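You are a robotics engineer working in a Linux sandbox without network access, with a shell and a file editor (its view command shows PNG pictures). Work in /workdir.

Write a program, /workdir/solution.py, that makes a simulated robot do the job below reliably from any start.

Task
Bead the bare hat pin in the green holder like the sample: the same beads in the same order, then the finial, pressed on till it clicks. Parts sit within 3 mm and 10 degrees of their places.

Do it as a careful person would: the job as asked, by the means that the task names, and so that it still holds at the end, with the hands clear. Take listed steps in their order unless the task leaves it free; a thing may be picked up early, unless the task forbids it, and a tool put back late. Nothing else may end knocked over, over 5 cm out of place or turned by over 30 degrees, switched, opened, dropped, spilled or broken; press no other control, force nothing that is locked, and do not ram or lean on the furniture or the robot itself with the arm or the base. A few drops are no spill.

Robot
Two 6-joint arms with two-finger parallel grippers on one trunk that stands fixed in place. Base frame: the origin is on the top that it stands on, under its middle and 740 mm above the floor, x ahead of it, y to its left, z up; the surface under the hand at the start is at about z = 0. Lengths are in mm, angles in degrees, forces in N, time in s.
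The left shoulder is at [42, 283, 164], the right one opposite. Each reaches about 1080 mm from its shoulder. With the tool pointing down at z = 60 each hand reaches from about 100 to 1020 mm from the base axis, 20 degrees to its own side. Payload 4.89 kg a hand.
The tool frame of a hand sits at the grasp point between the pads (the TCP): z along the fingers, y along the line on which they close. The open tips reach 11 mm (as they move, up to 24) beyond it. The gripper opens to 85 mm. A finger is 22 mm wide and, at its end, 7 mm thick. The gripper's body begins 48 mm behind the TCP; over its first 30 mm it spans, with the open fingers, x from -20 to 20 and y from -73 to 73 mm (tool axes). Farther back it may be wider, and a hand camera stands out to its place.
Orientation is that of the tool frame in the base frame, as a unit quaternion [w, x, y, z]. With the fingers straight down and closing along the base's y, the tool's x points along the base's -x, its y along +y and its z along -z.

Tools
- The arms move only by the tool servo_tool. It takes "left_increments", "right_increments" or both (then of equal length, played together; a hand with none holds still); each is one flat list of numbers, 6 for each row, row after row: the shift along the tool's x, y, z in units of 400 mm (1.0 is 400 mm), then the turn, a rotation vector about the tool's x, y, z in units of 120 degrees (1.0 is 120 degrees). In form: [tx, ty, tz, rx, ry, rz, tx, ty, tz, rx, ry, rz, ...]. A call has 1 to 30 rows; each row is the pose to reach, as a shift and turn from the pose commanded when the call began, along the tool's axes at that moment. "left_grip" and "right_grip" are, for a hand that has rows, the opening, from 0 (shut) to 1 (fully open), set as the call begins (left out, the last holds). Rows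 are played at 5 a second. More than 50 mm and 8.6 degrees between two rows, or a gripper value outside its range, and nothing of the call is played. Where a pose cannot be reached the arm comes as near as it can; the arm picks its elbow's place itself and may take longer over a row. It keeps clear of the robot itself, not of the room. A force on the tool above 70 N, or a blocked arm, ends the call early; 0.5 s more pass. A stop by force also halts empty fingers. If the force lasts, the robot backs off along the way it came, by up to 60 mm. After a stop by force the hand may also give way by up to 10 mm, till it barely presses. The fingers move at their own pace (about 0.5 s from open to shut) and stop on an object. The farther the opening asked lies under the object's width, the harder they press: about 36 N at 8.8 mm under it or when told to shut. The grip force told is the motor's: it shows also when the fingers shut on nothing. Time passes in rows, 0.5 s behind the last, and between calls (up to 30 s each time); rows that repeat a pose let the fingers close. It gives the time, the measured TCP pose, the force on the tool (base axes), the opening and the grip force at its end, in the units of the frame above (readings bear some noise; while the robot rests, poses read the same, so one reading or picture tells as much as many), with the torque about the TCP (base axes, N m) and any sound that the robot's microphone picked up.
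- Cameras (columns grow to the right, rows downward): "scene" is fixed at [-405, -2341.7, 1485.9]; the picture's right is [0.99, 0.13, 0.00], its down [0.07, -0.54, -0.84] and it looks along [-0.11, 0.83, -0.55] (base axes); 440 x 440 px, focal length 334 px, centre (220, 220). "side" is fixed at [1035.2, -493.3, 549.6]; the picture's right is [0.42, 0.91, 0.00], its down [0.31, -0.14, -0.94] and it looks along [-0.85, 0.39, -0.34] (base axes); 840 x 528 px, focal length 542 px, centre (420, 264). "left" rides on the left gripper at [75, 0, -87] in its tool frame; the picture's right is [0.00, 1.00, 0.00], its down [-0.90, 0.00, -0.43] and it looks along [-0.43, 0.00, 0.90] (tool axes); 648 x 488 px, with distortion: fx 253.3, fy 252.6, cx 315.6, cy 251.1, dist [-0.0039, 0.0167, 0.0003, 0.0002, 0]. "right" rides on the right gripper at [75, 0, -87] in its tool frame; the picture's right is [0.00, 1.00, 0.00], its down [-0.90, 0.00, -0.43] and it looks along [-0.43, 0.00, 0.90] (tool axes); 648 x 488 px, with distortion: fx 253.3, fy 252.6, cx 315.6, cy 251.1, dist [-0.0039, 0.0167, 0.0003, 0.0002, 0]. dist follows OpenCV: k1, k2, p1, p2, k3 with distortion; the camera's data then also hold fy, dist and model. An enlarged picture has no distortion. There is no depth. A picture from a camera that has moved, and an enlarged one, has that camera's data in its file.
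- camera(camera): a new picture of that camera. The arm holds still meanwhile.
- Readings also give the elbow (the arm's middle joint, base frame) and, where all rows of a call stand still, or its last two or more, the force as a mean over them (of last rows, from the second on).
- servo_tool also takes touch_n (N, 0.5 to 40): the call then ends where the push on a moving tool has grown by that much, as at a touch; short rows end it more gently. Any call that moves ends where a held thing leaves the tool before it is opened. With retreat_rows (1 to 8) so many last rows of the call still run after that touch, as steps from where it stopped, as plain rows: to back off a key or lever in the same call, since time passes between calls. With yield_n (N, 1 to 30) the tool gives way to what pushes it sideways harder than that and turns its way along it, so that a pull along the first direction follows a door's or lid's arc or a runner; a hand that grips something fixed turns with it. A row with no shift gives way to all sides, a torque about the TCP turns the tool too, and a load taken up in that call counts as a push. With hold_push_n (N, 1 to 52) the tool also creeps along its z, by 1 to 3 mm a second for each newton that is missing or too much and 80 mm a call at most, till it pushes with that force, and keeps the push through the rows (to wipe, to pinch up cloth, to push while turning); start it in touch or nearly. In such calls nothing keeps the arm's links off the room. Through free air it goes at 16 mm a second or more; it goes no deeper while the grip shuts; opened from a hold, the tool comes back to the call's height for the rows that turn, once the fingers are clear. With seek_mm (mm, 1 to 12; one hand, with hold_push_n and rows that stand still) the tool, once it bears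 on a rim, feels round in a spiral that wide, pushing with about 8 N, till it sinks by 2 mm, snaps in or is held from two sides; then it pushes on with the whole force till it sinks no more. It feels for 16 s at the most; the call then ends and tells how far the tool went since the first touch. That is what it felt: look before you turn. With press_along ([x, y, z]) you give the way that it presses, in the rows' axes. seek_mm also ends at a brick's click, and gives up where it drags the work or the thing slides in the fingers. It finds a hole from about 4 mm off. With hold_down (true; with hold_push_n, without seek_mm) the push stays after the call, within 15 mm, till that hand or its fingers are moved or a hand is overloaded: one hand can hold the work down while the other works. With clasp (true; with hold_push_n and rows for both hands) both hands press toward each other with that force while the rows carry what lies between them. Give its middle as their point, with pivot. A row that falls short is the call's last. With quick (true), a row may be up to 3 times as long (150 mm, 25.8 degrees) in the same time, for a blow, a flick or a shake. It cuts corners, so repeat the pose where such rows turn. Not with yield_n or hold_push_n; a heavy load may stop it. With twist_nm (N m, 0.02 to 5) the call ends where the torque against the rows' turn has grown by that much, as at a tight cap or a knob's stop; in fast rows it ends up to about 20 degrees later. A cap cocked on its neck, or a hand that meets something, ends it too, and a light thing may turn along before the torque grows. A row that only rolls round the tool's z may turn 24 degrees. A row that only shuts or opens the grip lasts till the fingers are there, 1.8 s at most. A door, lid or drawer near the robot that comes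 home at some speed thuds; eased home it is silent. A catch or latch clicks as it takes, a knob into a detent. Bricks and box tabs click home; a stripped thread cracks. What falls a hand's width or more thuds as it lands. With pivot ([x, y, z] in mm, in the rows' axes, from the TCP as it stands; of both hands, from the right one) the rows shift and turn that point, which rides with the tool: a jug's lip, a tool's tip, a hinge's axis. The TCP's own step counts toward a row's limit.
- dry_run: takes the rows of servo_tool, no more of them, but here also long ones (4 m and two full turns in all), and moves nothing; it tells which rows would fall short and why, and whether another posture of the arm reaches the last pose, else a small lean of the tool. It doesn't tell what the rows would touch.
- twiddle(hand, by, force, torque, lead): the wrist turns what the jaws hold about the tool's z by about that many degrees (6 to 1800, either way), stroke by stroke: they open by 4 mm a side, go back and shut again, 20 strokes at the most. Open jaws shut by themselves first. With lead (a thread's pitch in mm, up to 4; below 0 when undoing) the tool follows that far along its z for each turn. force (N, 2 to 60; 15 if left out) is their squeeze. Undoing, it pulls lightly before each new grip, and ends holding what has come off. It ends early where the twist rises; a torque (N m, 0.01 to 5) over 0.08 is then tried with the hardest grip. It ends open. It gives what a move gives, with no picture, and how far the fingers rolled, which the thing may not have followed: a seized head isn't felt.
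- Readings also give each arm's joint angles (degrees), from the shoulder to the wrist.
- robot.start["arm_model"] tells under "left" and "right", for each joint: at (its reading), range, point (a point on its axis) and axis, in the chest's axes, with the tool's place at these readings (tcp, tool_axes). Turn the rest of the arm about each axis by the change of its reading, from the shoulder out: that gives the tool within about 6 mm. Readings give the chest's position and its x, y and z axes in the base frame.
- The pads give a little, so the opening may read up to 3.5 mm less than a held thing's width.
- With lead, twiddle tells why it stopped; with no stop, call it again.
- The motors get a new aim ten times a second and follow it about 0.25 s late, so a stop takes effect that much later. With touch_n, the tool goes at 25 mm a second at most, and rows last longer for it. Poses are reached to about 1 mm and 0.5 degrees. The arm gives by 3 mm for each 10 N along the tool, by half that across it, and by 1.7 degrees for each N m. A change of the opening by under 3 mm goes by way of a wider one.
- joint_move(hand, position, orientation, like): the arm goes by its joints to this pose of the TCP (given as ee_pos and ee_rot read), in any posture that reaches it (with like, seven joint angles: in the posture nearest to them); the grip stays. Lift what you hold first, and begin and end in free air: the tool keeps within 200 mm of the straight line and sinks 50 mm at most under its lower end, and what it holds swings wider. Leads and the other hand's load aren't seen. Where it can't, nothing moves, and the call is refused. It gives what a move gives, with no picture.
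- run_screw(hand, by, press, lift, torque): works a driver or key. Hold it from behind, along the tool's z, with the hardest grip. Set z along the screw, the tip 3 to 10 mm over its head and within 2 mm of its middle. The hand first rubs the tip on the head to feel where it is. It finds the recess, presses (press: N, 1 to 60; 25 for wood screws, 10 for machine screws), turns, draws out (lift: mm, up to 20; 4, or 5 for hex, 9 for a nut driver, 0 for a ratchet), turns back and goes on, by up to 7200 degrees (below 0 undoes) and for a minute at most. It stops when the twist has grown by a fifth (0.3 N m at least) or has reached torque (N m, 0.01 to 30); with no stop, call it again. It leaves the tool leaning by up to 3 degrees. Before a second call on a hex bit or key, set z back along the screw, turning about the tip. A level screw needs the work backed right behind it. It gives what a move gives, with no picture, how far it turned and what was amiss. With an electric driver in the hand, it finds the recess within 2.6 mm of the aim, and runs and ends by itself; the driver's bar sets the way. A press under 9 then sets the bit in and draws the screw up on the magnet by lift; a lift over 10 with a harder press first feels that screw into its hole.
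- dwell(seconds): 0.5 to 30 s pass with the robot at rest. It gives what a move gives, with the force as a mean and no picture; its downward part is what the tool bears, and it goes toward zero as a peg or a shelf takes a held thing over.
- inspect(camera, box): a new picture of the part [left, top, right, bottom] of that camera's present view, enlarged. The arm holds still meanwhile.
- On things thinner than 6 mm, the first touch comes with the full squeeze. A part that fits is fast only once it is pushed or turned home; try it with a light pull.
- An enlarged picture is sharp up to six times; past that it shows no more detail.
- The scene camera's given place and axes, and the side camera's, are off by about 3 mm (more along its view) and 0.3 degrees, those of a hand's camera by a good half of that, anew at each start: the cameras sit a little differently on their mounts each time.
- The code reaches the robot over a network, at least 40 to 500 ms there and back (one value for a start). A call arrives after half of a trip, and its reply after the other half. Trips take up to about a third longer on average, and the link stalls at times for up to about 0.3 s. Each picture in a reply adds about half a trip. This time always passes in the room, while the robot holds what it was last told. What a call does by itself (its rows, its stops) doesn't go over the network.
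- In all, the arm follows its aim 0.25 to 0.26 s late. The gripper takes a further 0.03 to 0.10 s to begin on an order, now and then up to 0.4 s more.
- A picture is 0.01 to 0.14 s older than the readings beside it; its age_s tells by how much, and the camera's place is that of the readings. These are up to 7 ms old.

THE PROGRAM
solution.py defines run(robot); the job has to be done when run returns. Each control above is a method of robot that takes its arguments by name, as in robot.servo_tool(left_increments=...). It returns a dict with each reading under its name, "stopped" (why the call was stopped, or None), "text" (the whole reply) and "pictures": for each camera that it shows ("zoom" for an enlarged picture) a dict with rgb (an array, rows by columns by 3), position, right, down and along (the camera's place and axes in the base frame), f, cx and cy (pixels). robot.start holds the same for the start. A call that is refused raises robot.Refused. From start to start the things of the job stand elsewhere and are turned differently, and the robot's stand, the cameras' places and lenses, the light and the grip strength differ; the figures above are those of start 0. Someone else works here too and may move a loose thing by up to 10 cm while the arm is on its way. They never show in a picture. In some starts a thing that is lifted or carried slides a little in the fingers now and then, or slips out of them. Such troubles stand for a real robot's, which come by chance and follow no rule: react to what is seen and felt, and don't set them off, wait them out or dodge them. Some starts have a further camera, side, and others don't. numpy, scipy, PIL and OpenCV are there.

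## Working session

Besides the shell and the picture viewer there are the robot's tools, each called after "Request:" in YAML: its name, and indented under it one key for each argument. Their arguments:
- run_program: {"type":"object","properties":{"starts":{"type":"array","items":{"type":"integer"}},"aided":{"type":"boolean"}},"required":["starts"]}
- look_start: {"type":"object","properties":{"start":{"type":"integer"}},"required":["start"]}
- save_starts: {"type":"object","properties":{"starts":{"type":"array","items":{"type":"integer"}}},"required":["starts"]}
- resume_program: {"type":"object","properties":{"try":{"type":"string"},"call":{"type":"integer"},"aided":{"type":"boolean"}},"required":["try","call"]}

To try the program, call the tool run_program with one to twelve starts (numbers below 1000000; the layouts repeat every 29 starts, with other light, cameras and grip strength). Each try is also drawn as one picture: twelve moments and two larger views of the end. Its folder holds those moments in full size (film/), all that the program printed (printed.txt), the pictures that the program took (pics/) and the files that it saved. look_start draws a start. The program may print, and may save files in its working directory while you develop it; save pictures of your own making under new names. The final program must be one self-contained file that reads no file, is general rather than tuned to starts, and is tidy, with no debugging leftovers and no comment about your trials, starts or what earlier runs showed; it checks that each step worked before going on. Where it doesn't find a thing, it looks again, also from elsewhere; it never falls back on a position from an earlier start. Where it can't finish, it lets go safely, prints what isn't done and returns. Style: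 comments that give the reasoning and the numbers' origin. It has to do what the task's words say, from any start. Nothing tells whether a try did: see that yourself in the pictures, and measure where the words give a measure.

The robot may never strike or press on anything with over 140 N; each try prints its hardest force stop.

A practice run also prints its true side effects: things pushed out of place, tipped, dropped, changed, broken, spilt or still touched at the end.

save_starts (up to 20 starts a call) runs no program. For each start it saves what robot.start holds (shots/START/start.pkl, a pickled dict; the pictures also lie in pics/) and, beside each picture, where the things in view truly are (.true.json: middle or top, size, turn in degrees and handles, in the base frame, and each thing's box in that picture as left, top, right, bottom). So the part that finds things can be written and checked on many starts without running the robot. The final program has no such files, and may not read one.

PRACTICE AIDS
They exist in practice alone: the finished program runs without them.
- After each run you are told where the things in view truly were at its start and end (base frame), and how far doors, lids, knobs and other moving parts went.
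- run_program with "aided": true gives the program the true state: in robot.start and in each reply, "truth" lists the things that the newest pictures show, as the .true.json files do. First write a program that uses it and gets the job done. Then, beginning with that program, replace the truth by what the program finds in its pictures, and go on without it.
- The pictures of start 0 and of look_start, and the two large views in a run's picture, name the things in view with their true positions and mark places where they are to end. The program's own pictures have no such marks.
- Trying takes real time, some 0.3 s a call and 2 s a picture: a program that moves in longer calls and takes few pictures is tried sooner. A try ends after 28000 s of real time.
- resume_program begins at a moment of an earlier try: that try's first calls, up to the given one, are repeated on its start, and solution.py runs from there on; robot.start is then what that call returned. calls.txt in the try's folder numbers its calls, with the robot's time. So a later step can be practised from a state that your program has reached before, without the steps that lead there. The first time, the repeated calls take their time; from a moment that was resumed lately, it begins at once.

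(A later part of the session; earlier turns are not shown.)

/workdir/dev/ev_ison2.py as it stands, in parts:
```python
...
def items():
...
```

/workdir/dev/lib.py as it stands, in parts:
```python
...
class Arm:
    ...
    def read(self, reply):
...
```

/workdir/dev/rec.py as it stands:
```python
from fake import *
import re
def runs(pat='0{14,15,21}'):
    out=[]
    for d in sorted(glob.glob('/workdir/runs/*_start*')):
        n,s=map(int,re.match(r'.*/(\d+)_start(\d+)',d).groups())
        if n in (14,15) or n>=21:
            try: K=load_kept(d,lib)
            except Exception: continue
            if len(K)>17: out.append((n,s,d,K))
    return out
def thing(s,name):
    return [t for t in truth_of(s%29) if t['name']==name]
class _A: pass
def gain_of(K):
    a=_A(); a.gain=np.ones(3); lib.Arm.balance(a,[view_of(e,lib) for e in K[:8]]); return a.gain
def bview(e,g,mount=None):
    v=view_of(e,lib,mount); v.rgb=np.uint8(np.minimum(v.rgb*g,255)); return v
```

```bash
cd /workdir; sed -n 1500,1893p solution.py
```

```text
    def take_stock(self, views, kinds):
        """Note where parts of these kinds seem to lie. Where two kinds claim one place, the
        better score stands in the room, but the other is still worth a closer look. A part in
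        plain view scores 0.5 to 0.8; knots, shadows and corners mostly stay under 0.35."""
        room, claims = self.room, []
        for kind in kinds:
            beads = [part for part in room.parts if part.kind.bead and part.measured]
            beads += [part for score, part in claims if score > 0.45]
            found = spot(kind, views, room, [] if kind.bead else beads)
            claims += [(score, part) for score, part in found[:5] if score > 0.1]
        claims.sort(key=lambda claim: -claim[0])
        for k, (score, part) in enumerate(claims):
            outbid = any(other.kind.bead and apart(part.centre, other.centre) < 11 for _, other in claims[:k])
            part.score = score / 2 if outbid else score
            if not outbid and score > (0.4 if part.kind.bead else 0.33) and room.part_at(part.centre) is None:
                room.put(part)
            self.leads = [part] + [old for old in self.leads if not part.repeats(old)]

    def read_sample(self):
        """The sample's beads from the bottom up, as two pictures from different sides agree."""
        foot, readings = self.room.foot, []
        middle = np.r_[foot.centre[:2], (STOPPER + TIP) / 2]
        for side, slant in ((-20, 58), (20, 58), (0, 45), (-45, 55), (45, 55), (0, 68), (-30, 45), (30, 45)):
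            directions = heading(foot.yaw - 90 + side + np.array([0, -8, 8]), slant)
            view = self.view(middle, 65, directions, (190, 240, 290, 340), self.room.pin() + MAST)
            if view is None:
                continue
            beads, score = beads_on_pin(view, foot.centre)
            # A true reading scores 0.5 to 0.7 and fills the pin up to the finial. One that falls
            # short in either needs two more pictures.
            sure = score > 0.45 and STOPPER + sum(kind.height for kind in beads) > FINIAL_SEAT - 10
            readings += [beads] * (2 if sure else 1)
            if beads and readings.count(beads) >= 4:
                return beads
        raise Trouble("the sample's beads could not be read")

    # -- Finding a part -------------------------------------------------------------------------

    def come_back_to(self, part):
        """Make a part that is known to lie here the first lead of its kind."""
        self.room.put(part)
        self.leads.append(part)
        self.rejected = [lead for lead in self.rejected if not part.repeats(lead)]

    def measure(self, lead):
        """Close pictures of a place from several sides. Notes the part there and returns it, or
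        None if it is not of the lead's kind."""
        kind, guess, views, part = lead.kind, lead.centre, [], None
        directions = np.vstack([heading(np.arange(0.0, 360, 20), slant) for slant in (12, 32, 45, 58)])
        # A part of the right kind shows 0.5 to 0.9 of its edges, a lookalike up to 0.45. The fewer
        # the pictures, the easier they are to fit; one alone tells no distance.
        for needed, hopeless in ((1.0, 0.38), (0.62, 0.42), (0.54, 0.44), (0.5, 0.46), (0.48, 1.0)):
            # From straight above, the finial mirrors the bench and has hardly an outline.
            fresh = directions[directions[:, 2] < (0.9 if kind is FINIAL or not views else 1)]
            off = np.min([angle(fresh, old.position - guess) for old in views] + [np.full(len(fresh), 90)], 0)
            view = next(filter(None, (self.view(guess, 28, fresh[off > least], (180, 230, 290, 360))
                                      for least in (55, 35, 18) if (off > least).any())), None)
            if view is None:
                break
            views.append(view)
            fitted, edges, rim, colour = locate(kind, guess, views, 10.0)
            if edges > needed and colour > 0.33 and (rim > 0.5 or not kind.bead):
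                part = fitted
            if part or edges < hopeless or colour < 0.15:
                break
        if part is None:
            self.rejected.append(lead)
            # Where the colour was right, something does lie there. What passes for the finial is a shadow.
            if lead in self.room.parts and views and (colour < 0.15 or not kind.bead):
                self.room.parts.remove(lead)
            return None
        if (abs(part.R[2, 2]) if kind.bead else part.R[2, 2]) > 0.99:   # under 8 degrees: it stands on end
            part.R = turn(UP, math.degrees(math.atan2(part.R[1, 0], part.R[0, 0])))
        self.room.put(part)
        return part

    def handiest_arm(self, lead):
        """The arm with the best grasp for a part standing there; changing arms counts against it."""
        centre = np.r_[lead.centre[:2], self.room.ground(lead.centre) + lead.kind.height / 2]
        standing = Part(lead.kind, centre, np.eye(3))

        def cost(arm):
            solids = [solid for solid in self.solids(arm) if not isinstance(solid, Part)]
            grasp = next(plan_grasps(arm, standing, solids, False), None)
            return (grasp.cost if grasp else 9) + (0 if arm is self.arm else 1.5)

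        return min(self.arms, key=cost)

    def search(self, near, round_):
        """New pictures: first about the place where a part was last seen, then of the whole
        workplace, with each arm, and at last at a slant, to see under and behind things."""
        if round_ > 1:
            self.use(self.other(self.arm))
        if round_ == 0:
            middle = np.r_[np.clip(near[:2], WORKPLACE.low[:2], WORKPLACE.high[:2]), 0]
            views = [self.view(middle, 170, heading(azimuth + np.arange(-60.0, 61, 30), 25), (380, 440), [])
                     for azimuth in (180, 300, 60)]
        elif round_ < 3:
            views = self.overview(25.0 * round_)
        else:
            directions = heading(120 * round_ + np.arange(-60.0, 61, 30), 30)
            views = [self.view(np.array([x, y * way, 0.0]), 170, directions, (380, 440), [])
                     for x, way in ((70, 1), (290, -1), (510, 1)) for y in (-330, -110, 110, 330)]
        return [view for view in views if view]

    def find(self, kind, near):
        """A part of this kind, measured. near is where one was last seen, if it has gone astray."""
        for round_ in range(7):
            # Faint leads, and those that came to nothing before, get their turn in later rounds.
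            least = 0.1 if round_ > 1 else 0.25
            leads = [lead for lead in self.leads if lead.kind is kind and lead.score > least
                     and sum(map(lead.repeats, self.rejected)) <= round_ // 3]
            for lead in sorted(leads, key=lambda lead: -lead.score)[:4]:
                self.leads.remove(lead)
                if not lead.measured:
                    self.use(self.handiest_arm(lead))
                part = self.measure(lead)
                if part:
                    return part
                near = lead.centre if near is None else near
            if round_ < 6 and (round_ or near is not None):
                self.take_stock(self.search(near, round_), BEADS if kind.bead else BEADS + [FINIAL])
        raise Missing(f'no {kind.name} was found')

    # -- Handling a part ------------------------------------------------------------------------

    def grasps(self, arm, part, to_thread):
        """An arm's grasps of a part, best first, but for those much like one that has failed."""
        solids = [solid for solid in self.solids(arm) if solid is not part]
        for grasp in plan_grasps(arm, part, solids, to_thread):
            if any(apart(p, grasp.p) < 15 and np.linalg.norm(turn_between(R, grasp.R)) < 20
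                   for side, p, R in self.failed if side == arm.side):
                continue
            load = Load(part.kind, grasp.R.T @ (part.centre - grasp.p), grasp.R.T @ part.R, grasp)
            if not to_thread or plan_threading(arm, self.room, load, solids, np.arange(-180.0, 180, 45)):
                yield grasp

    def holding(self):
        """The pads give by up to 3.5 mm; empty, the fingers would be 9 mm narrower than the part."""
        return self.load is not None and self.arm.width > self.load.grasp.width - 5

    def check_hold(self):
        if not self.holding():
            kind, self.load = self.load.kind, None
            raise Trouble(f'the {kind.name} slipped out of the fingers')

    def let_go(self, part, back, opening):
        """Leave a part where it is and draw the hand back."""
        self.arm.grip(opening)
        self.load = None
        self.come_back_to(part)
        self.arm.move(back, step=10)

    def confirm(self, part):
        """One more look, from the very posture of the grasp: the part may have been moved meanwhile."""
        kind = part.kind
        patch = aimed(self.arm.look(part.centre, 20), part.centre, kind.radius + 6, 6.0)
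        shift = refine(lambda x: [(kind.shape, part.centre + [*x, 0], part.R, patch)],
                       (2, 2), (2, 1.4, 1, 0.6, 0.4))
        seen = Part(kind, part.centre + [*shift, 0], part.R, measured=True)
        if seen.edge_shares(patch, 0.35)[0] < 0.42 or seen.colour_share(patch) < 0.25:     # as in measure
            self.room.clear(part.centre)
            raise Trouble(f'the {kind.name} is no longer where it was')
        return seen

    def pick(self, part, to_thread):
        """Take a measured part. False if the working arm has no way to."""
        arm, kind = self.arm, part.kind
        for grasp in itertools.islice(self.grasps(arm, part, to_thread), 6):
            back = grasp.p - APPROACH * grasp.R[:, 2]
            self.failed.append((arm.side, grasp.p, grasp.R))      # till it has worked
            arm.grip(grasp.opening)
            if self.travel(back, grasp.R) and arm.reaches([(grasp.p, grasp.R)]):
                break
        else:
            return False
        seen = self.confirm(part)
        p = grasp.p + seen.centre - part.centre
        if not arm.feel(p, 4.0):        # 4 N is well above the force's noise, and harms nothing
            if apart(arm.p, p) > 2.0:
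                arm.move(back, step=10)
                raise Trouble(f'the hand met something on its way to the {kind.name}')
            arm.move(arm.aim[0] + 0.8 * UP)     # a fingertip is on the bench: free it to close
        arm.grip(grasp.width - 9)       # the full squeeze comes at 8.8 mm under a thing's width
        if abs(arm.width - grasp.width + 1) > 3:
            self.let_go(part, back, grasp.opening)
            raise Trouble(f'the fingers did not close on the {kind.name} as they should')
        # The pads have pushed it to the middle between them.
        self.load = Load(kind, arm.R.T @ (seen.centre - arm.p) * [1, 0, 1], arm.R.T @ part.R, grasp)
        self.room.clear(part.centre)
        self.failed.pop()
        arm.feel(arm.aim[0] + LIFT * UP, 10.0)
        # A bead that is wedged on a peg takes the board along, by 1.5 N. Let go, it can settle.
        if self.room.ground(part.centre) and arm.bears() > 0.6:
            arm.feel(p, 4.0)
            self.let_go(part, back, grasp.opening)
            raise Trouble(f'the {kind.name} is stuck on its board')
        arm.move(back + LIFT * UP, step=15)
        self.check_hold()
        return True

    def put_down(self):
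        """Set the held part down as it lay, on the nearest spot with room all round."""
        arm, load = self.arm, self.load
        kind, grasp = load.kind, load.grasp
        spots = GRID[::10, ::10].reshape(-1, 3)     # 20 mm apart, where both arms reach with ease
        spots = spots[(spots[:, 0] > 150) & (spots[:, 0] < 560) & (np.abs(spots[:, 1]) < 300)]
        spots = spots[clearance(spots[:, None] + 10 * UP, 0, self.solids(), 50) > 45]
        spots = spots[np.argsort(apart(spots, arm.p))[:40]]
        height = 0.3 - (kind.corners @ (grasp.R @ load.attitude)[2]).min()
        for place, yaw in itertools.product(spots + height * UP, (0.0, -45.0, 45.0, -90.0, 90.0)):
            R = turn(UP, yaw) @ grasp.R
            p = place - R @ load.middle
            way = [p + up * UP for up in (4, 15, APPROACH)]
            if arm.pose_gaps(way, R, grasp.opening, self.solids()).min() > 1 and self.travel(way[-1], R):
                self.check_hold()
                arm.feel(p - 3.0 * UP, 3.0)
                return self.let_go(Part(kind, place, R @ load.attitude), way[-1], grasp.opening)
        raise Trouble(f'there is no free place for the {kind.name}')

    def fetch(self, part):
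        """Take a part so that it can be threaded. True if that is done; where the part lies too
        close to something, move it or its neighbour to a free place first, and return False."""
        room = self.room
        for other in [other for other in room.parts if apart(other.centre, part.centre) < 40]:
            if not other.measured:
                self.measure(other)
        movable = [other for other in room.parts if other.measured and other.kind in self.order + [FINIAL]
                   and 0 < apart(other.centre, part.centre) < 40]
        for thing, to_thread in [(part, True), (part, False)] + [(other, False) for other in movable]:
            for arm in (self.arm, self.other(self.arm)):
                if next(self.grasps(arm, thing, to_thread), None) is None:
                    continue
                if arm is not self.arm:     # the two arms' readings differ by a millimetre or two
                    self.use(arm)
                    self.come_back_to(part)
                    return False
                if self.pick(thing, to_thread):
                    if thing is not part:
                        self.come_back_to(part)
                    if not to_thread:
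                        self.put_down()
                    return to_thread
        raise Trouble(f'neither hand can get at the {part.kind.name}')

    def line_up(self):
        """Bring the held part near the pin, and see in one picture where both it and the tip are.
        Returns the tool's pose with the hole right on the tip, and how far down it may go."""
        arm, room, load = self.arm, self.room, self.load
        kind = load.kind
        for _ in range(4):
            for R, lowest in plan_threading(arm, room, load, self.solids())[:6]:
                p = standoff(arm, room, load, R, self.solids())
                if p is not None and self.travel(p, R):
                    break
            else:
                raise Trouble(f'the {kind.name} cannot be brought over the pin as it is held')
            self.check_hold()
            view = arm.look((room.tip + p + R @ load.middle) / 2, 26)
            expected = Part(kind, arm.p + arm.R @ load.middle, arm.R @ load.attitude)
            part, edges = in_fingers(expected, arm.R[:, 1], view)
            seen, share = find_tip(view, room.tip, 3.0)
            tip = view.at_height(view.project(seen), room.tip[2]) if share > 0.6 else room.tip
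            if edges > 0.35:        # the fingers hide some, so that it shows 0.5 to 0.85
                # It may have slid, most likely downward. Across the line of sight the picture is
                # good to 0.15 mm; along it only the part's size speaks, to 3.5 mm.
                load.doubt = load.doubt + np.diag([0.5, 0.2, 0.5]) ** 2 + np.outer(1.5 * R[2], 1.5 * R[2])
                rows = upright_to(unit(view.position - part.centre)).T @ arm.R
                load.correct(rows, rows @ (arm.R.T @ (part.centre - arm.p) - load.middle), (0.15, 0.15, 3.5))
                load.attitude = arm.R.T @ part.R
            if edges > 0.35 and angle(R @ load.hole(), UP) < 3.5:      # more uses up the play of a 20 mm hole
                mouth = load.middle - kind.height / 2 * load.hole()
                return tip - R @ mouth, R, TIP + kind.height / 2 - lowest
        raise Trouble(f'the {kind.name} is not clearly seen in the fingers')

    def lower(self, p, way):
        """From above p, where the held part meets the tip, down the pin. True if it went on."""
        arm = self.arm
        entered = arm.feel(p + 7 * UP, 4.0) and arm.feel(p - 5 * UP, 4.0, 1.5)
        if self.load.kind.bead:
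            if entered:
                arm.feel(p - way * UP, 4.0)
            return p[2] - arm.p[2] > 8      # from there on it slides down by itself
        # The finial clicks under 10 N. The arm gives 3 mm for each 10 N, so aim that much lower.
        for force in (10.0, 20.0):
            if not arm.clicked and p[2] - arm.p[2] > 3:
                arm.feel(p - (way + 2 + 0.3 * force) * UP, force, 1.0)
        return arm.clicked

    def thread(self):
        """Put the held part on the pin and let go; the finial is pressed on first."""
        arm, load = self.arm, self.load
        arm.clicked = False
        # The tip finds a hole from 1.6 mm off (the finial's from 1.2). After three misses, feel
        # about: first toward and away from the camera, which it judges least well.
        for aside in [(0, 0)] * 3 + [(1.2, 0), (-1.2, 0), (0, 1.2), (0, -1.2), (2.4, 0), (-2.4, 0)]:
            p, R, way = self.line_up()
            across = unit(R[:, 1] * [1, 1, 0])
            p = p + aside[0] * np.cross(across, UP) + aside[1] * across
            done = self.lower(p, way)
            if done:
                break
            if p[2] - arm.p[2] < 3.5:       # where the tip stopped it tells how high it sits in the fingers
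                load.correct(R[2:], p[2:] - arm.p[2:], [0.8])
            self.rise(max(p[2], arm.p[2]) + 8)
            self.check_hold()
        else:
            raise Trouble(f'the {load.kind.name} did not go onto the pin')
        arm.grip(load.kind.width + 10)
        self.load = None
        self.rise(p[2] + (20 if load.kind.bead else 45))

    def rise(self, z):
        if self.arm.move(np.r_[self.arm.aim[0][:2], z], step=12):
            raise Trouble('the hand could not rise from the pin')

    def is_on(self, kind):
        """Whether a look (or up to three) shows such a part in its place on the pin."""
        room = self.room
        # A finial that has not snapped on sits up to 3 mm higher; look for it halfway between.
        base = room.on_pin(room.stack_top() if kind.bead else FINIAL_SEAT + 1.5)
        centre, directions = base + kind.height / 2 * UP, np.arange(0.0, 360, 20)
        for slant in (40, 55, 65):
            view = self.view(centre, 30, heading(directions, slant), (200, 250, 300), room.sample() + MAST)
            if view is None:
                continue
            if shows_on_pin(kind, view, base):
                return True
            directions = directions[angle(heading(directions), (view.position - centre) * [1, 1, 0]) > 35]
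        return False

    def press_home(self):
        """Press a finial that sits loose on the pin with the flat end of one shut finger."""
        arm, point = self.arm, self.room.on_pin(FINIAL_SEAT + FINIAL.height)
        arm.grip(0)
        for R in tool_axes(np.arange(0.0, 360, 45)):
            p = point + fingertip(0) * UP + 3.5 * R[:, 1]       # a finger is 7 mm thick
            if arm.pose_gaps(p + 8 * UP, R, 0, self.solids())[0] > 3 and self.travel(p + 25 * UP, R):
                arm.feel(p - 5 * UP, 15.0, 1.5)
                self.rise(p[2] + 40)
                break
        if not arm.clicked:
            raise Trouble('the finial sits on the pin, but no click was heard')

    def add(self, kind):
        """One part onto the pin, with new tries after a mishap."""
        near, trouble = None, 'it kept getting away'
        for _ in range(10):
            carried = False
            try:
                if self.holding():
                    self.put_down()
                part = self.find(kind, near)
                near = part.centre
                carried = self.fetch(part)
                if carried:
                    self.thread()
            except Missing:
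                raise
            except Trouble as error:
                trouble = error
            if self.holding():
                continue
            self.load = None
            if carried:
                near = self.arm.p       # where it left the fingers, by design or not
                if self.is_on(kind):
                    self.room.stack.append(kind)
                    if kind is FINIAL and not self.arm.clicked:
                        self.press_home()
                    return
        raise Trouble(f'the {kind.name} is not on the pin after ten tries ({trouble})')

    def do(self):
        self.survey()
        self.order = self.read_sample()
        for kind in self.order + [FINIAL]:
            self.add(kind)

    def finish(self):
        """Leave nothing in the hand, and stand back."""
        if self.holding():
            self.put_down()
        self.park()


def run(robot):
    job = Job(robot)
    for step in (job.do, job.finish):
        try:
            step()
        except (Trouble, robot.Refused) as trouble:
            done = ', '.join(kind.name for kind in job.room.stack) or 'nothing'
            print(f'Not done: {trouble}. On the pin: {done}.')
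```

Request:
run_program:
  starts: [176,177,180,181,182,184,186,189,191,192,195,196]

```text
start 176: the program ran to its end; ended at 462 s after 195 calls; force stops 0; side effects: none; picture: runs/025_start176/film.png
truly, at the start (base frame, mm): gold wheel bead middle [399.0, -72.0, 5.0], turned 85.0 degrees; teal barrel bead middle [410.0, 6.0, 10.0], turned 55.0 degrees; white round bead middle [341.0, -131.0, 10.0], turned -28.0 degrees; pink cube bead middle [237.0, -291.0, 8.0], turned 31.0 degrees; gold wheel bead middle [454.0, -46.0, 5.0], turned 4.0 degrees; pin finial middle [464.0, 226.0, 13.0], turned -136.0 degrees; sample hat pin middle [510.0, -201.0, 115.0], turned -67.0 degrees; bare hat pin middle [350.0, -60.0, 100.0], turned -90.0 degrees; red round bead middle [344.0, -254.0, 19.0], turned -88.0 degrees; bead board middle [313.0, -227.0, 8.0], turned -88.0 degrees; orange barrel bead middle [283.0, -228.0, 20.0], turned -88.0 degrees; blue cube bead middle [310.0, 140.0, 18.0], turned -90.0 degrees; bead board middle [340.0, 140.0, 8.0], turned -90.0 degrees
truly, at the end (base frame, mm): gold wheel bead middle [350.0, -61.0, 173.0], turned 90.0 degrees; teal barrel bead middle [350.0, -61.0, 110.0], turned 43.0 degrees; white round bead middle [350.0, -61.0, 129.0], turned -25.0 degrees; pink cube bead middle [350.0, -60.0, 146.0], turned 120.0 degrees; purple faceted bead middle [350.0, -61.0, 161.0], turned 105.0 degrees; gold wheel bead middle [350.0, -61.0, 95.0], turned -13.0 degrees; pin finial middle [350.0, -60.0, 192.0], turned 165.0 degrees
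truly, parts that move: vacuum pot switch turns from 0 (shut) to 90 (open) degrees: 0 at the start, 0 to 0 on the way, 0 at the end

start 177: the program ran to its end; ended at 639 s after 271 calls; force stops 0; side effects: none; picture: runs/025_start177/film.png
truly, at the start (base frame, mm): gold wheel bead middle [142.0, -40.0, 5.0], turned 52.0 degrees; teal barrel bead middle [331.0, -129.0, 10.0], turned -3.0 degrees; white round bead middle [347.0, 270.0, 9.0], turned 48.0 degrees; pink cube bead middle [337.0, -349.0, 8.0], turned 19.0 degrees; purple faceted bead middle [112.0, 200.0, 18.0], turned -161.0 degrees; gold wheel bead middle [321.0, 35.0, 5.0], turned 109.0 degrees; pin finial middle [43.0, -75.0, 13.0], turned 57.0 degrees; sample hat pin middle [419.0, -199.0, 115.0], turned -90.0 degrees; bare hat pin middle [250.0, -60.0, 100.0], turned -90.0 degrees; vacuum pot switch middle [855.0, 102.0, 98.0], turned to 0.0 degrees (shut 0.0, open 90.0); pliers middle [878.0, -49.0, 68.0], turned 90.0 degrees; vacuum pot lid middle [920.0, 230.0, 198.0], turned to -0.0 degrees (shut 0.0, open 100.0)
truly, at the end (base frame, mm): gold wheel bead middle [249.0, -60.0, 95.0], turned 15.0 degrees; teal barrel bead middle [250.0, -60.0, 110.0], turned -3.0 degrees; white round bead middle [250.0, -61.0, 129.0], turned 78.0 degrees; pink cube bead middle [250.0, -61.0, 146.0], turned 134.0 degrees; purple faceted bead middle [250.0, -61.0, 161.0], turned 135.0 degrees; gold wheel bead middle [250.0, -61.0, 173.0], turned 120.0 degrees; pin finial middle [250.0, -60.0, 192.0], turned -4.0 degrees
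truly, parts that move: vacuum pot switch turns from 0 (shut) to 90 (open) degrees: 0 at the start, 0 to 0 on the way, 0 at the end; vacuum pot lid turns from 0 (shut) to 100 (open) degrees: -0 at the start, -0 to -0 on the way, -0 at the end

start 180: the program ran to its end; ended at 492 s after 206 calls; force stops 0; side effects: none; picture: runs/025_start180/film.png
truly, at the start (base frame, mm): gold wheel bead middle [347.0, 20.0, 5.0], turned 149.0 degrees; teal barrel bead middle [73.0, -12.0, 10.0], turned 22.0 degrees; white round bead middle [251.0, 13.0, 19.0], turned 104.0 degrees; pink cube bead middle [98.0, -205.0, 8.0], turned -112.0 degrees; purple faceted bead middle [69.0, -123.0, 7.0], turned -70.0 degrees; gold wheel bead middle [396.0, -123.0, 5.0], turned 49.0 degrees; pin finial middle [351.0, 66.0, 13.0], turned 171.0 degrees; sample hat pin middle [463.0, -50.0, 115.0], turned -97.0 degrees; vacuum pot switch middle [855.0, 102.0, 98.0], turned to 0.0 degrees (shut 0.0, open 90.0); vacuum pot lid middle [920.0, 230.0, 198.0], turned to -0.0 degrees (shut 0.0, open 100.0); vacuum pot middle [920.0, 220.0, 130.0], turned 0.0 degrees
truly, at the end (base frame, mm): gold wheel bead middle [249.0, -60.0, 173.0], turned 134.0 degrees; teal barrel bead middle [249.0, -60.0, 110.0], turned -8.0 degrees; white round bead middle [250.0, -60.0, 129.0], turned 73.0 degrees; pink cube bead middle [249.0, -60.0, 146.0], turned -76.0 degrees; purple faceted bead middle [249.0, -60.0, 161.0], turned -107.0 degrees; gold wheel bead middle [249.0, -60.0, 95.0], turned 88.0 degrees; pin finial middle [250.0, -60.0, 192.0], turned -177.0 degrees
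truly, parts that move: vacuum pot switch turns from 0 (shut) to 90 (open) degrees: 0 at the start, 0 to 0 on the way, 0 at the end; vacuum pot lid turns from 0 (shut) to 100 (open) degrees: -0 at the start, -0 to -0 on the way, -0 at the end

start 181: the program ran to its end; ended at 497 s after 189 calls; force stops 0; side effects: none; picture: runs/025_start181/film.png
truly, at the start (base frame, mm): teal barrel bead middle [224.0, 73.0, 10.0], turned -94.0 degrees; white round bead middle [236.0, -48.0, 9.0], turned -83.0 degrees; pink cube bead middle [263.0, 23.0, 8.0], turned 155.0 degrees; purple faceted bead middle [391.0, 64.0, 7.0], turned 155.0 degrees; gold wheel bead middle [428.0, -164.0, 9.0], turned -76.0 degrees; pin finial middle [454.0, 61.0, 13.0], turned 111.0 degrees; sample hat pin middle [535.0, -93.0, 115.0], turned -105.0 degrees; bare hat pin middle [350.0, -10.0, 100.0], turned -90.0 degrees; red round bead middle [391.0, -281.0, 19.0], turned -120.0 degrees; orange barrel bead middle [354.0, -227.0, 20.0], turned -120.0 degrees; bead board middle [380.0, -242.0, 8.0], turned -120.0 degrees
truly, at the end (base frame, mm): teal barrel bead middle [350.0, -10.0, 110.0], turned -100.0 degrees; white round bead middle [349.0, -10.0, 129.0], turned -68.0 degrees; pink cube bead middle [349.0, -11.0, 146.0], turned 120.0 degrees; purple faceted bead middle [349.0, -11.0, 161.0], turned 165.0 degrees; gold wheel bead middle [349.0, -10.0, 173.0], turned -55.0 degrees; pin finial middle [350.0, -10.0, 192.0], turned 125.0 degrees

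start 182: the program ran to its end; ended at 476 s after 188 calls; force stops 0; side effects: none; picture: runs/025_start182/film.png
truly, at the start (base frame, mm): gold wheel bead middle [81.0, 70.0, 5.0], turned -132.0 degrees; teal barrel bead middle [116.0, -129.0, 10.0], turned -99.0 degrees; white round bead middle [433.0, 62.0, 9.0], turned 142.0 degrees; pink cube bead middle [162.0, 19.0, 8.0], turned 0.0 degrees; purple faceted bead middle [228.0, 71.0, 7.0], turned -71.0 degrees; gold wheel bead middle [381.0, -32.0, 5.0], turned -160.0 degrees; pin finial middle [237.0, 297.0, 8.0], turned -2.0 degrees; bare hat pin middle [250.0, -10.0, 100.0], turned -90.0 degrees; sample hat pin middle [407.0, -164.0, 115.0], turned -116.0 degrees
truly, at the end (base frame, mm): gold wheel bead middle [250.0, -10.0, 95.0], turned -149.0 degrees; teal barrel bead middle [250.0, -10.0, 110.0], turned -126.0 degrees; white round bead middle [251.0, -10.0, 129.0], turned 171.0 degrees; pink cube bead middle [251.0, -10.0, 146.0], turned 16.0 degrees; purple faceted bead middle [251.0, -10.0, 161.0], turned -75.0 degrees; gold wheel bead middle [251.0, -10.0, 173.0], turned -119.0 degrees; pin finial middle [250.0, -10.0, 192.0], turned -122.0 degrees
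truly, parts that move: vacuum pot switch turns from 0 (shut) to 90 (open) degrees: 0 at the start, 0 to 0 on the way, 0 at the end

start 184: the program ran to its end; ended at 521 s after 234 calls; force stops 0; side effects: none; picture: runs/025_start184/film.png
truly, at the start (base frame, mm): teal barrel bead middle [387.0, -121.0, 8.0], turned -102.0 degrees; white round bead middle [375.0, -140.0, 9.0], turned 113.0 degrees; pink cube bead middle [262.0, 50.0, 8.0], turned 106.0 degrees; purple faceted bead middle [264.0, -21.0, 7.0], turned 95.0 degrees; gold wheel bead middle [400.0, -241.0, 5.0], turned -78.0 degrees; pin finial middle [401.0, 35.0, 23.0], turned 18.0 degrees; blue cube bead middle [377.0, 99.0, 18.0], turned -106.0 degrees; bead board middle [406.0, 91.0, 8.0], turned -106.0 degrees; sample hat pin middle [523.0, -176.0, 115.0], turned -110.0 degrees; bare hat pin middle [300.0, -110.0, 100.0], turned -90.0 degrees; red round bead middle [320.0, -338.0, 19.0], turned -90.0 degrees; orange barrel bead middle [260.0, -310.0, 20.0], turned -90.0 degrees; bead board middle [290.0, -310.0, 8.0], turned -90.0 degrees
truly, at the end (base frame, mm): teal barrel bead middle [300.0, -110.0, 110.0], turned -123.0 degrees; white round bead middle [300.0, -109.0, 129.0], turned 94.0 degrees; pink cube bead middle [299.0, -109.0, 146.0], turned 92.0 degrees; purple faceted bead middle [299.0, -110.0, 161.0], turned 92.0 degrees; gold wheel bead middle [300.0, -109.0, 173.0], turned -29.0 degrees; pin finial middle [300.0, -110.0, 192.0], turned 35.0 degrees
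truly, parts that move: vacuum pot switch turns from 0 (shut) to 90 (open) degrees: 0 at the start, 0 to 0 on the way, 0 at the end

start 186: the program ran to its end; ended at 483 s after 203 calls; force stops 0; side effects: none; picture: runs/025_start186/film.png
truly, at the start (base frame, mm): gold wheel bead middle [159.0, 179.0, 5.0], turned 34.0 degrees; teal barrel bead middle [260.0, -48.0, 10.0], turned -180.0 degrees; white round bead middle [196.0, -107.0, 9.0], turned -54.0 degrees; pink cube bead middle [455.0, -89.0, 8.0], turned 161.0 degrees; purple faceted bead middle [221.0, -33.0, 7.0], turned -158.0 degrees; gold wheel bead middle [314.0, -11.0, 9.0], turned 40.0 degrees; pin finial middle [424.0, 282.0, 13.0], turned -167.0 degrees; sample hat pin middle [542.0, -85.0, 115.0], turned -124.0 degrees; bare hat pin middle [350.0, -60.0, 100.0], turned -90.0 degrees; red round bead middle [370.0, -288.0, 19.0], turned -90.0 degrees; bead board middle [340.0, -260.0, 8.0], turned -90.0 degrees; orange barrel bead middle [310.0, -260.0, 20.0], turned -90.0 degrees
truly, at the end (base frame, mm): gold wheel bead middle [350.0, -60.0, 173.0], turned -30.0 degrees; teal barrel bead middle [350.0, -60.0, 110.0], turned -160.0 degrees; white round bead middle [350.0, -60.0, 129.0], turned -63.0 degrees; pink cube bead middle [349.0, -61.0, 146.0], turned 165.0 degrees; purple faceted bead middle [350.0, -61.0, 161.0], turned 165.0 degrees; gold wheel bead middle [349.0, -61.0, 95.0], turned 15.0 degrees; pin finial middle [350.0, -60.0, 192.0], turned 133.0 degrees
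truly, parts that move: vacuum pot switch turns from 0 (shut) to 90 (open) degrees: 0 at the start, 0 to 0 on the way, 0 at the end

start 189: the program ran to its end; ended at 491 s after 205 calls; force stops 0; side effects: none; picture: runs/025_start189/film.png
truly, at the start (base frame, mm): white round bead middle [297.0, 76.0, 9.0], turned 101.0 degrees; pink cube bead middle [343.0, 11.0, 8.0], turned 58.0 degrees; gold wheel bead middle [293.0, -13.0, 5.0], turned 123.0 degrees; bare hat pin middle [200.0, -10.0, 100.0], turned -90.0 degrees; sample hat pin middle [380.0, -89.0, 115.0], turned -100.0 degrees; bead board middle [214.0, 193.0, 8.0], turned -113.0 degrees; blue cube bead middle [186.0, 204.0, 18.0], turned -113.0 degrees
truly, at the end (base frame, mm): gold wheel bead middle [200.0, -9.0, 173.0], turned -45.0 degrees; white round bead middle [200.0, -10.0, 129.0], turned 113.0 degrees; pink cube bead middle [201.0, -10.0, 146.0], turned 92.0 degrees; purple faceted bead middle [200.0, -9.0, 161.0], turned 77.0 degrees; pin finial middle [200.0, -10.0, 192.0], turned -119.0 degrees
truly, parts that move: vacuum pot switch turns from 0 (shut) to 90 (open) degrees: 0 at the start, 0 to 0 on the way, 0 at the end; vacuum pot lid turns from 0 (shut) to 100 (open) degrees: -0 at the start, -0 to -0 on the way, -0 at the end

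start 191: the program ran to its end; ended at 529 s after 225 calls; force stops 0; side effects: none; picture: runs/025_start191/film.png
truly, at the start (base frame, mm): gold wheel bead middle [431.0, -42.0, 5.0], turned 109.0 degrees; teal barrel bead middle [226.0, -106.0, 10.0], turned -14.0 degrees; white round bead middle [454.0, -92.0, 9.0], turned -177.0 degrees; pink cube bead middle [273.0, -69.0, 8.0], turned -87.0 degrees; purple faceted bead middle [455.0, 56.0, 7.0], turned 94.0 degrees; gold wheel bead middle [450.0, -346.0, 9.0], turned -112.0 degrees; pin finial middle [221.0, 171.0, 13.0], turned -115.0 degrees; bare hat pin middle [350.0, -60.0, 100.0], turned -90.0 degrees; sample hat pin middle [547.0, -65.0, 115.0], turned -79.0 degrees; vacuum pot lid middle [1020.0, 230.0, 198.0], turned to -0.0 degrees (shut 0.0, open 100.0); red round bead middle [403.0, -316.0, 19.0], turned -76.0 degrees; orange barrel bead middle [338.0, -304.0, 20.0], turned -76.0 degrees; bead board middle [367.0, -296.0, 8.0], turned -76.0 degrees; vacuum pot switch middle [955.0, 102.0, 98.0], turned to 0.0 degrees (shut 0.0, open 90.0)
truly, at the end (base frame, mm): gold wheel bead middle [350.0, -60.0, 95.0], turned 90.0 degrees; teal barrel bead middle [350.0, -60.0, 110.0], turned -1.0 degrees; white round bead middle [350.0, -60.0, 129.0], turned -146.0 degrees; pink cube bead middle [351.0, -61.0, 146.0], turned -105.0 degrees; purple faceted bead middle [350.0, -60.0, 161.0], turned 120.0 degrees; gold wheel bead middle [350.0, -61.0, 173.0], turned -29.0 degrees; pin finial middle [350.0, -60.0, 192.0], turned -124.0 degrees
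truly, parts that move: vacuum pot lid turns from 0 (shut) to 100 (open) degrees: -0 at the start, -0 to -0 on the way, -0 at the end; vacuum pot switch turns from 0 (shut) to 90 (open) degrees: 0 at the start, 0 to 0 on the way, 0 at the end

start 192: the program ran to its end; ended at 499 s after 201 calls; force stops 0; side effects: none; picture: runs/025_start192/film.png
truly, at the start (base frame, mm): gold wheel bead middle [134.0, 9.0, 5.0], turned 84.0 degrees; teal barrel bead middle [254.0, -169.0, 20.0], turned -3.0 degrees; white round bead middle [184.0, 270.0, 9.0], turned 0.0 degrees; pink cube bead middle [40.0, -140.0, 8.0], turned -91.0 degrees; purple faceted bead middle [240.0, 16.0, 7.0], turned -111.0 degrees; gold wheel bead middle [219.0, -367.0, 5.0], turned 27.0 degrees; pin finial middle [306.0, 128.0, 13.0], turned 69.0 degrees; sample hat pin middle [288.0, -37.0, 115.0], turned -89.0 degrees; bare hat pin middle [200.0, -60.0, 100.0], turned -90.0 degrees
truly, at the end (base frame, mm): gold wheel bead middle [200.0, -59.0, 95.0], turned 12.0 degrees; teal barrel bead middle [201.0, -60.0, 110.0], turned -5.0 degrees; white round bead middle [200.0, -59.0, 129.0], turned -28.0 degrees; pink cube bead middle [200.0, -59.0, 146.0], turned -105.0 degrees; purple faceted bead middle [200.0, -59.0, 161.0], turned -135.0 degrees; gold wheel bead middle [200.0, -59.0, 173.0], turned 30.0 degrees; pin finial middle [200.0, -60.0, 192.0], turned 101.0 degrees
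truly, parts that move: vacuum pot switch turns from 0 (shut) to 90 (open) degrees: 0 at the start, 0 to 0 on the way, 0 at the end; vacuum pot lid turns from 0 (shut) to 100 (open) degrees: -0 at the start, -0 to -0 on the way, -0 at the end

start 195: the program ran to its end; ended at 486 s after 204 calls; force stops 0; side effects: none; picture: runs/025_start195/film.png
truly, at the start (base frame, mm): gold wheel bead middle [431.0, -24.0, 5.0], turned -127.0 degrees; teal barrel bead middle [255.0, -182.0, 10.0], turned -52.0 degrees; white round bead middle [121.0, -63.0, 9.0], turned 27.0 degrees; pink cube bead middle [183.0, -167.0, 8.0], turned -98.0 degrees; purple faceted bead middle [339.0, 78.0, 17.0], turned -120.0 degrees; gold wheel bead middle [122.0, -282.0, 5.0], turned -137.0 degrees; pin finial middle [231.0, -51.0, 13.0], turned -125.0 degrees; sample hat pin middle [465.0, -216.0, 115.0], turned -91.0 degrees; bare hat pin middle [300.0, -110.0, 100.0], turned -90.0 degrees; red round bead middle [320.0, -338.0, 19.0], turned -90.0 degrees; bead board middle [290.0, -310.0, 8.0], turned -90.0 degrees; bead board middle [296.0, 108.0, 8.0], turned -84.0 degrees; blue cube bead middle [266.0, 105.0, 18.0], turned -84.0 degrees; vacuum pot switch middle [905.0, 52.0, 98.0], turned to 0.0 degrees (shut 0.0, open 90.0)
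truly, at the end (base frame, mm): gold wheel bead middle [300.0, -110.0, 173.0], turned -105.0 degrees; teal barrel bead middle [300.0, -111.0, 110.0], turned -67.0 degrees; white round bead middle [300.0, -111.0, 129.0], turned -4.0 degrees; pink cube bead middle [299.0, -109.0, 146.0], turned -76.0 degrees; purple faceted bead middle [299.0, -110.0, 161.0], turned -151.0 degrees; gold wheel bead middle [299.0, -110.0, 95.0], turned -104.0 degrees; pin finial middle [300.0, -110.0, 192.0], turned -130.0 degrees
truly, parts that move: vacuum pot switch turns from 0 (shut) to 90 (open) degrees: 0 at the start, 0 to 0 on the way, 0 at the end

start 196: the program ran to its end; ended at 458 s after 203 calls; force stops 0; side effects: none; picture: runs/025_start196/film.png
truly, at the start (base frame, mm): gold wheel bead middle [220.0, 77.0, 15.0], turned 36.0 degrees; white round bead middle [334.0, -34.0, 9.0], turned 128.0 degrees; pink cube bead middle [393.0, -241.0, 8.0], turned -63.0 degrees; purple faceted bead middle [269.0, -28.0, 7.0], turned 5.0 degrees; pin finial middle [371.0, -119.0, 13.0], turned -104.0 degrees; sample hat pin middle [466.0, -98.0, 115.0], turned -122.0 degrees; vacuum pot lid middle [920.0, 180.0, 198.0], turned to -0.0 degrees (shut 0.0, open 100.0); vacuum pot switch middle [855.0, 52.0, 98.0], turned to 0.0 degrees (shut 0.0, open 90.0); pliers middle [878.0, -99.0, 68.0], turned 90.0 degrees
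truly, at the end (base frame, mm): gold wheel bead middle [249.0, -110.0, 173.0], turned 43.0 degrees; white round bead middle [250.0, -110.0, 129.0], turned 98.0 degrees; pink cube bead middle [250.0, -110.0, 146.0], turned -60.0 degrees; purple faceted bead middle [250.0, -110.0, 161.0], turned -30.0 degrees; pin finial middle [250.0, -110.0, 192.0], turned -119.0 degrees
truly, parts that move: vacuum pot lid turns from 0 (shut) to 100 (open) degrees: -0 at the start, -0 to -0 on the way, -0 at the end; vacuum pot switch turns from 0 (shut) to 90 (open) degrees: 0 at the start, 0 to 0 on the way, 0 at the end
```

```bash
cd /workdir; for d in runs/025_*; do echo "$d: $(cat $d/printed.txt | head -3)"; done; cat dev/ends.py; ls runs/025_start189 runs/025_start189/film; ls runs/025_start189/pics | tail -5
```

```text
runs/025_start176: 
runs/025_start177: 
runs/025_start180: 
runs/025_start181: 
runs/025_start182: 
runs/025_start184: 
runs/025_start186: 
runs/025_start189: 
runs/025_start191: 
runs/025_start192: 
runs/025_start195: 
runs/025_start196: 
from rec import *
from lib import *
ims=[]
for d in sorted(glob.glob(f'/workdir/runs/{sys.argv[1]}_start*')):
    F=sorted(glob.glob(d+'/pics/*_zoom.png'))
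    k=-2 if glob.glob(d+'/log.txt') and 'DBGPIC' not in sys.argv else -1
    im=cv2.resize(cv2.imread(F[k]),(324,244),interpolation=cv2.INTER_AREA); cv2.putText(im,d.split('start')[1],(5,20),0,0.7,(0,255,255),2); ims.append(im)
while len(ims)%4: ims.append(ims[0]*0)
cv2.imwrite('/tmp/m.png',np.vstack([np.hstack(ims[k:k+4]) for k in range(0,len(ims),4)]))
runs/025_start189:
calls.txt
film
film.png
pics
printed.txt
solution.py

runs/025_start189/film:
00_0s.png
01_19s.png
02_57s.png
03_96s.png
04_123s.png
05_146s.png
06_192s.png
07_231s.png
08_275s.png
09_333s.png
10_418s.png
11_491s.png
213_zoom.png
230_zoom.json
230_zoom.png
238_zoom.json
238_zoom.png
```

View /workdir/runs/025_start189/film.png

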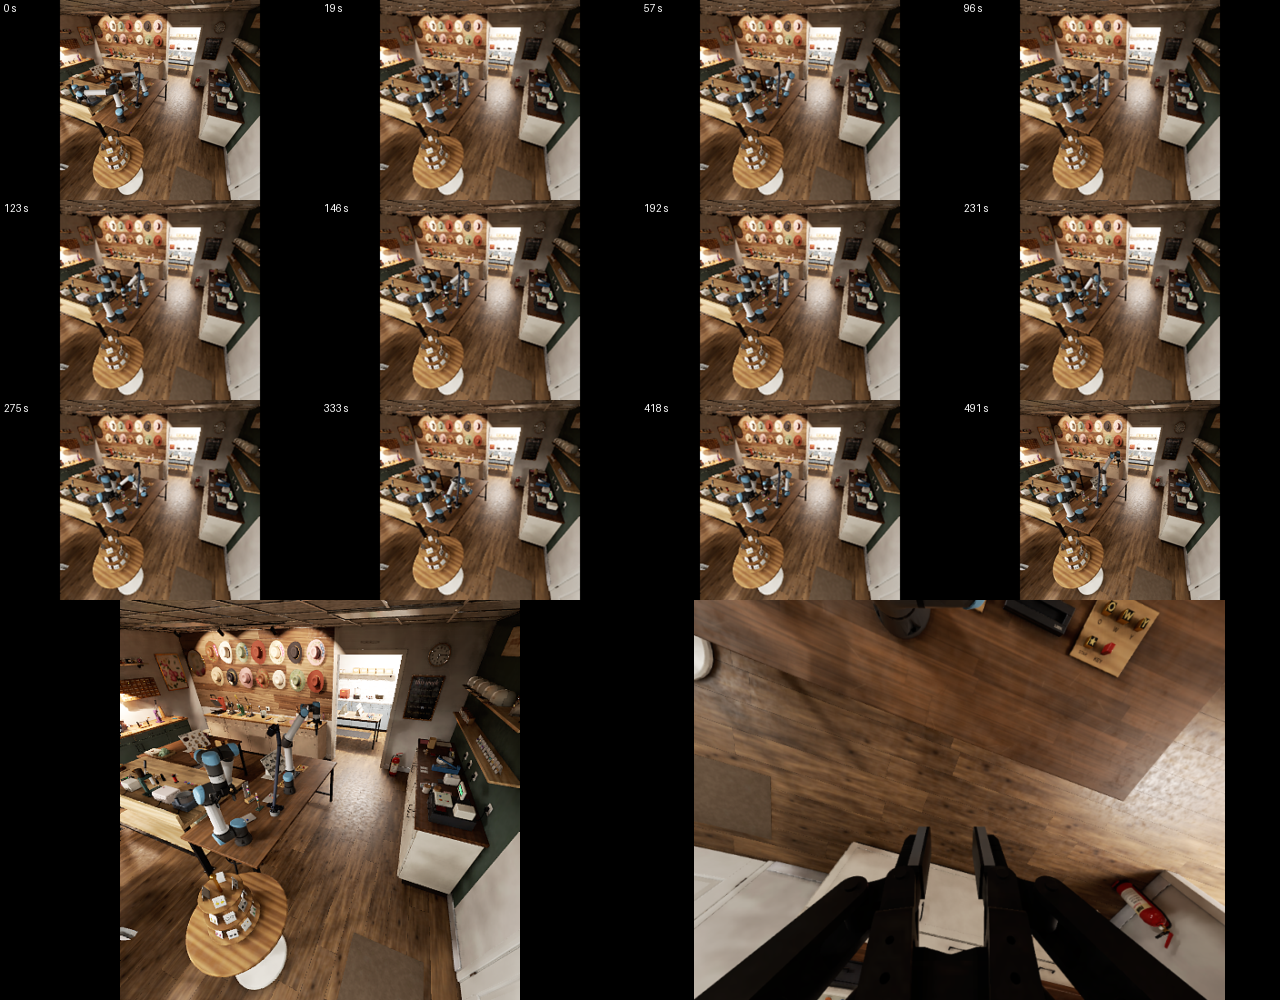

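```bash
cd /workdir/dev; cat > stackpics.py <<'E'
import sys, glob, json, cv2, numpy as np
# For each run: the pictures aimed at the pin's axis after each part was let go
def pics(d):
    calls=open(d+'/calls.txt').read().splitlines()
    return calls
d='/workdir/runs/025_start189'
print('\n'.join(l[:150] for l in pics(d)[-14:]))
print(open(sorted(glob.glob(d+'/pics/*_zoom.json'))[-1]).read()[:600])
E
python3 stackpics.py; python3 ends.py 025 DBGPIC
```

```text
192 456.9 s dwell
193 458.1 s dwell
194 459.8 s servo_tool
195 464.8 s servo_tool
196 465.0 s inspect
197 467.2 s servo_tool
198 470.1 s servo_tool
199 472.5 s servo_tool
200 474.1 s servo_tool
201 476.2 s servo_tool
202 478.8 s servo_tool
203 479.0 s inspect
204 486.2 s servo_tool
205 490.9 s servo_tool
{"position": [73.1, -8.6, 347.6], "right": [0.0011, 1.0, -0.0037], "down": [0.7025, 0.0018, 0.7117], "along": [0.7117, -0.0034, -0.7025], "f": 1519.5, "cx": 321.4, "cy": 385.7, "age_s": 0.037}
```

View /tmp/m.png

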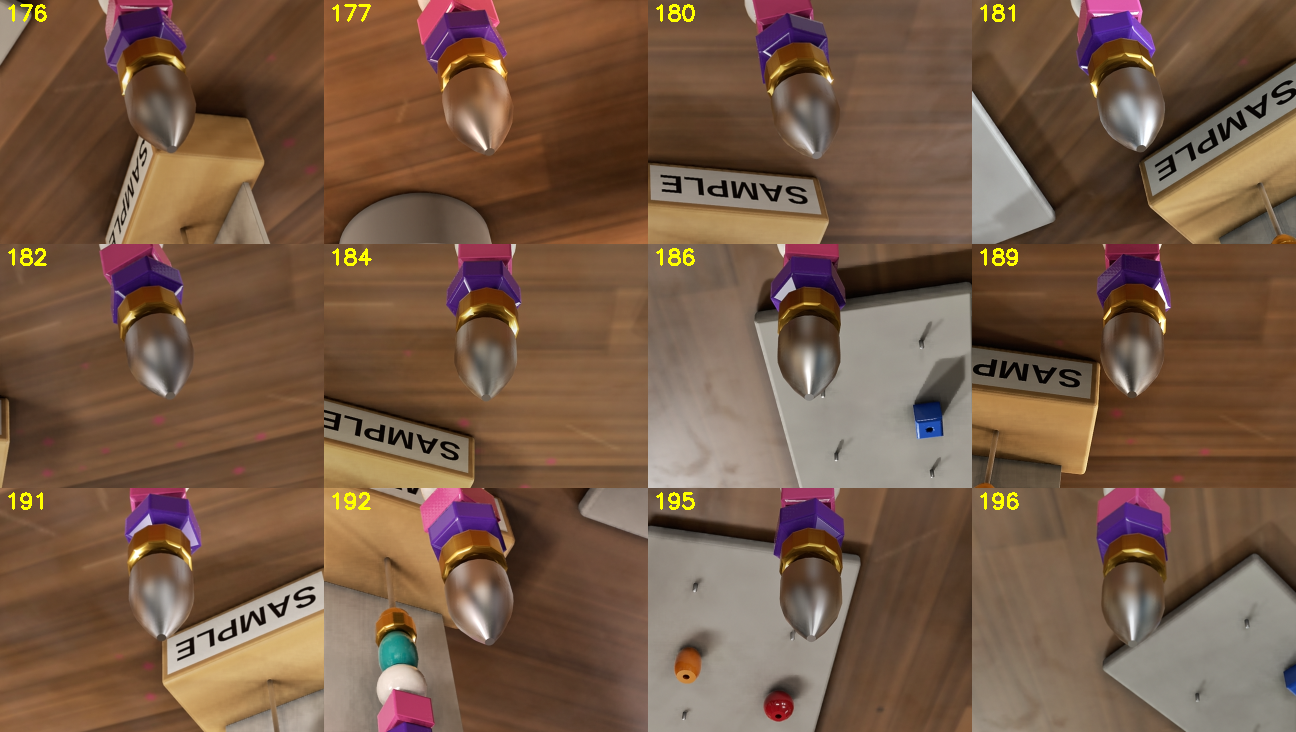

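```bash
cd /workdir/dev; cat > stackpics.py <<'E'
import sys, glob, json, cv2, numpy as np
run=sys.argv[1]
pins=dict((a.split(':')[0], np.array(a.split(':')[1].split(','),float)) for a in sys.argv[2:])
rows=[]
for s,xy in pins.items():
    row=[]
    for z in (94.5,109.5,128.5):
        best=None
        for f in sorted(glob.glob(f'/workdir/runs/{run}_start{s}/pics/*_zoom.json')):
            c=json.load(open(f)); d=np.r_[xy,z]-c['position']
            al=d@c['along']
            if al<=0: continue
            px=np.array([c['cx']+c['f']*(d@c['right'])/al, c['cy']+c['f']*(d@c['down'])/al])
            off=np.linalg.norm(px-[324,244])
            if c['f']>1000 and al>150 and (best is None or off<best[0]): best=(off,f)
        im=cv2.resize(cv2.imread(best[1][:-4]+'png'),(324,244),interpolation=cv2.INTER_AREA)
        cv2.putText(im,f'{s} z{z:.0f}',(5,20),0,0.6,(0,255,255),2); row.append(im)
    rows.append(np.vstack(row))
cv2.imwrite('/tmp/m.png',np.hstack(rows))
E
python3 stackpics.py 025 181:350,-10 184:300,-110 189:200,-10 196:250,-110
```

```text
(no output)
```

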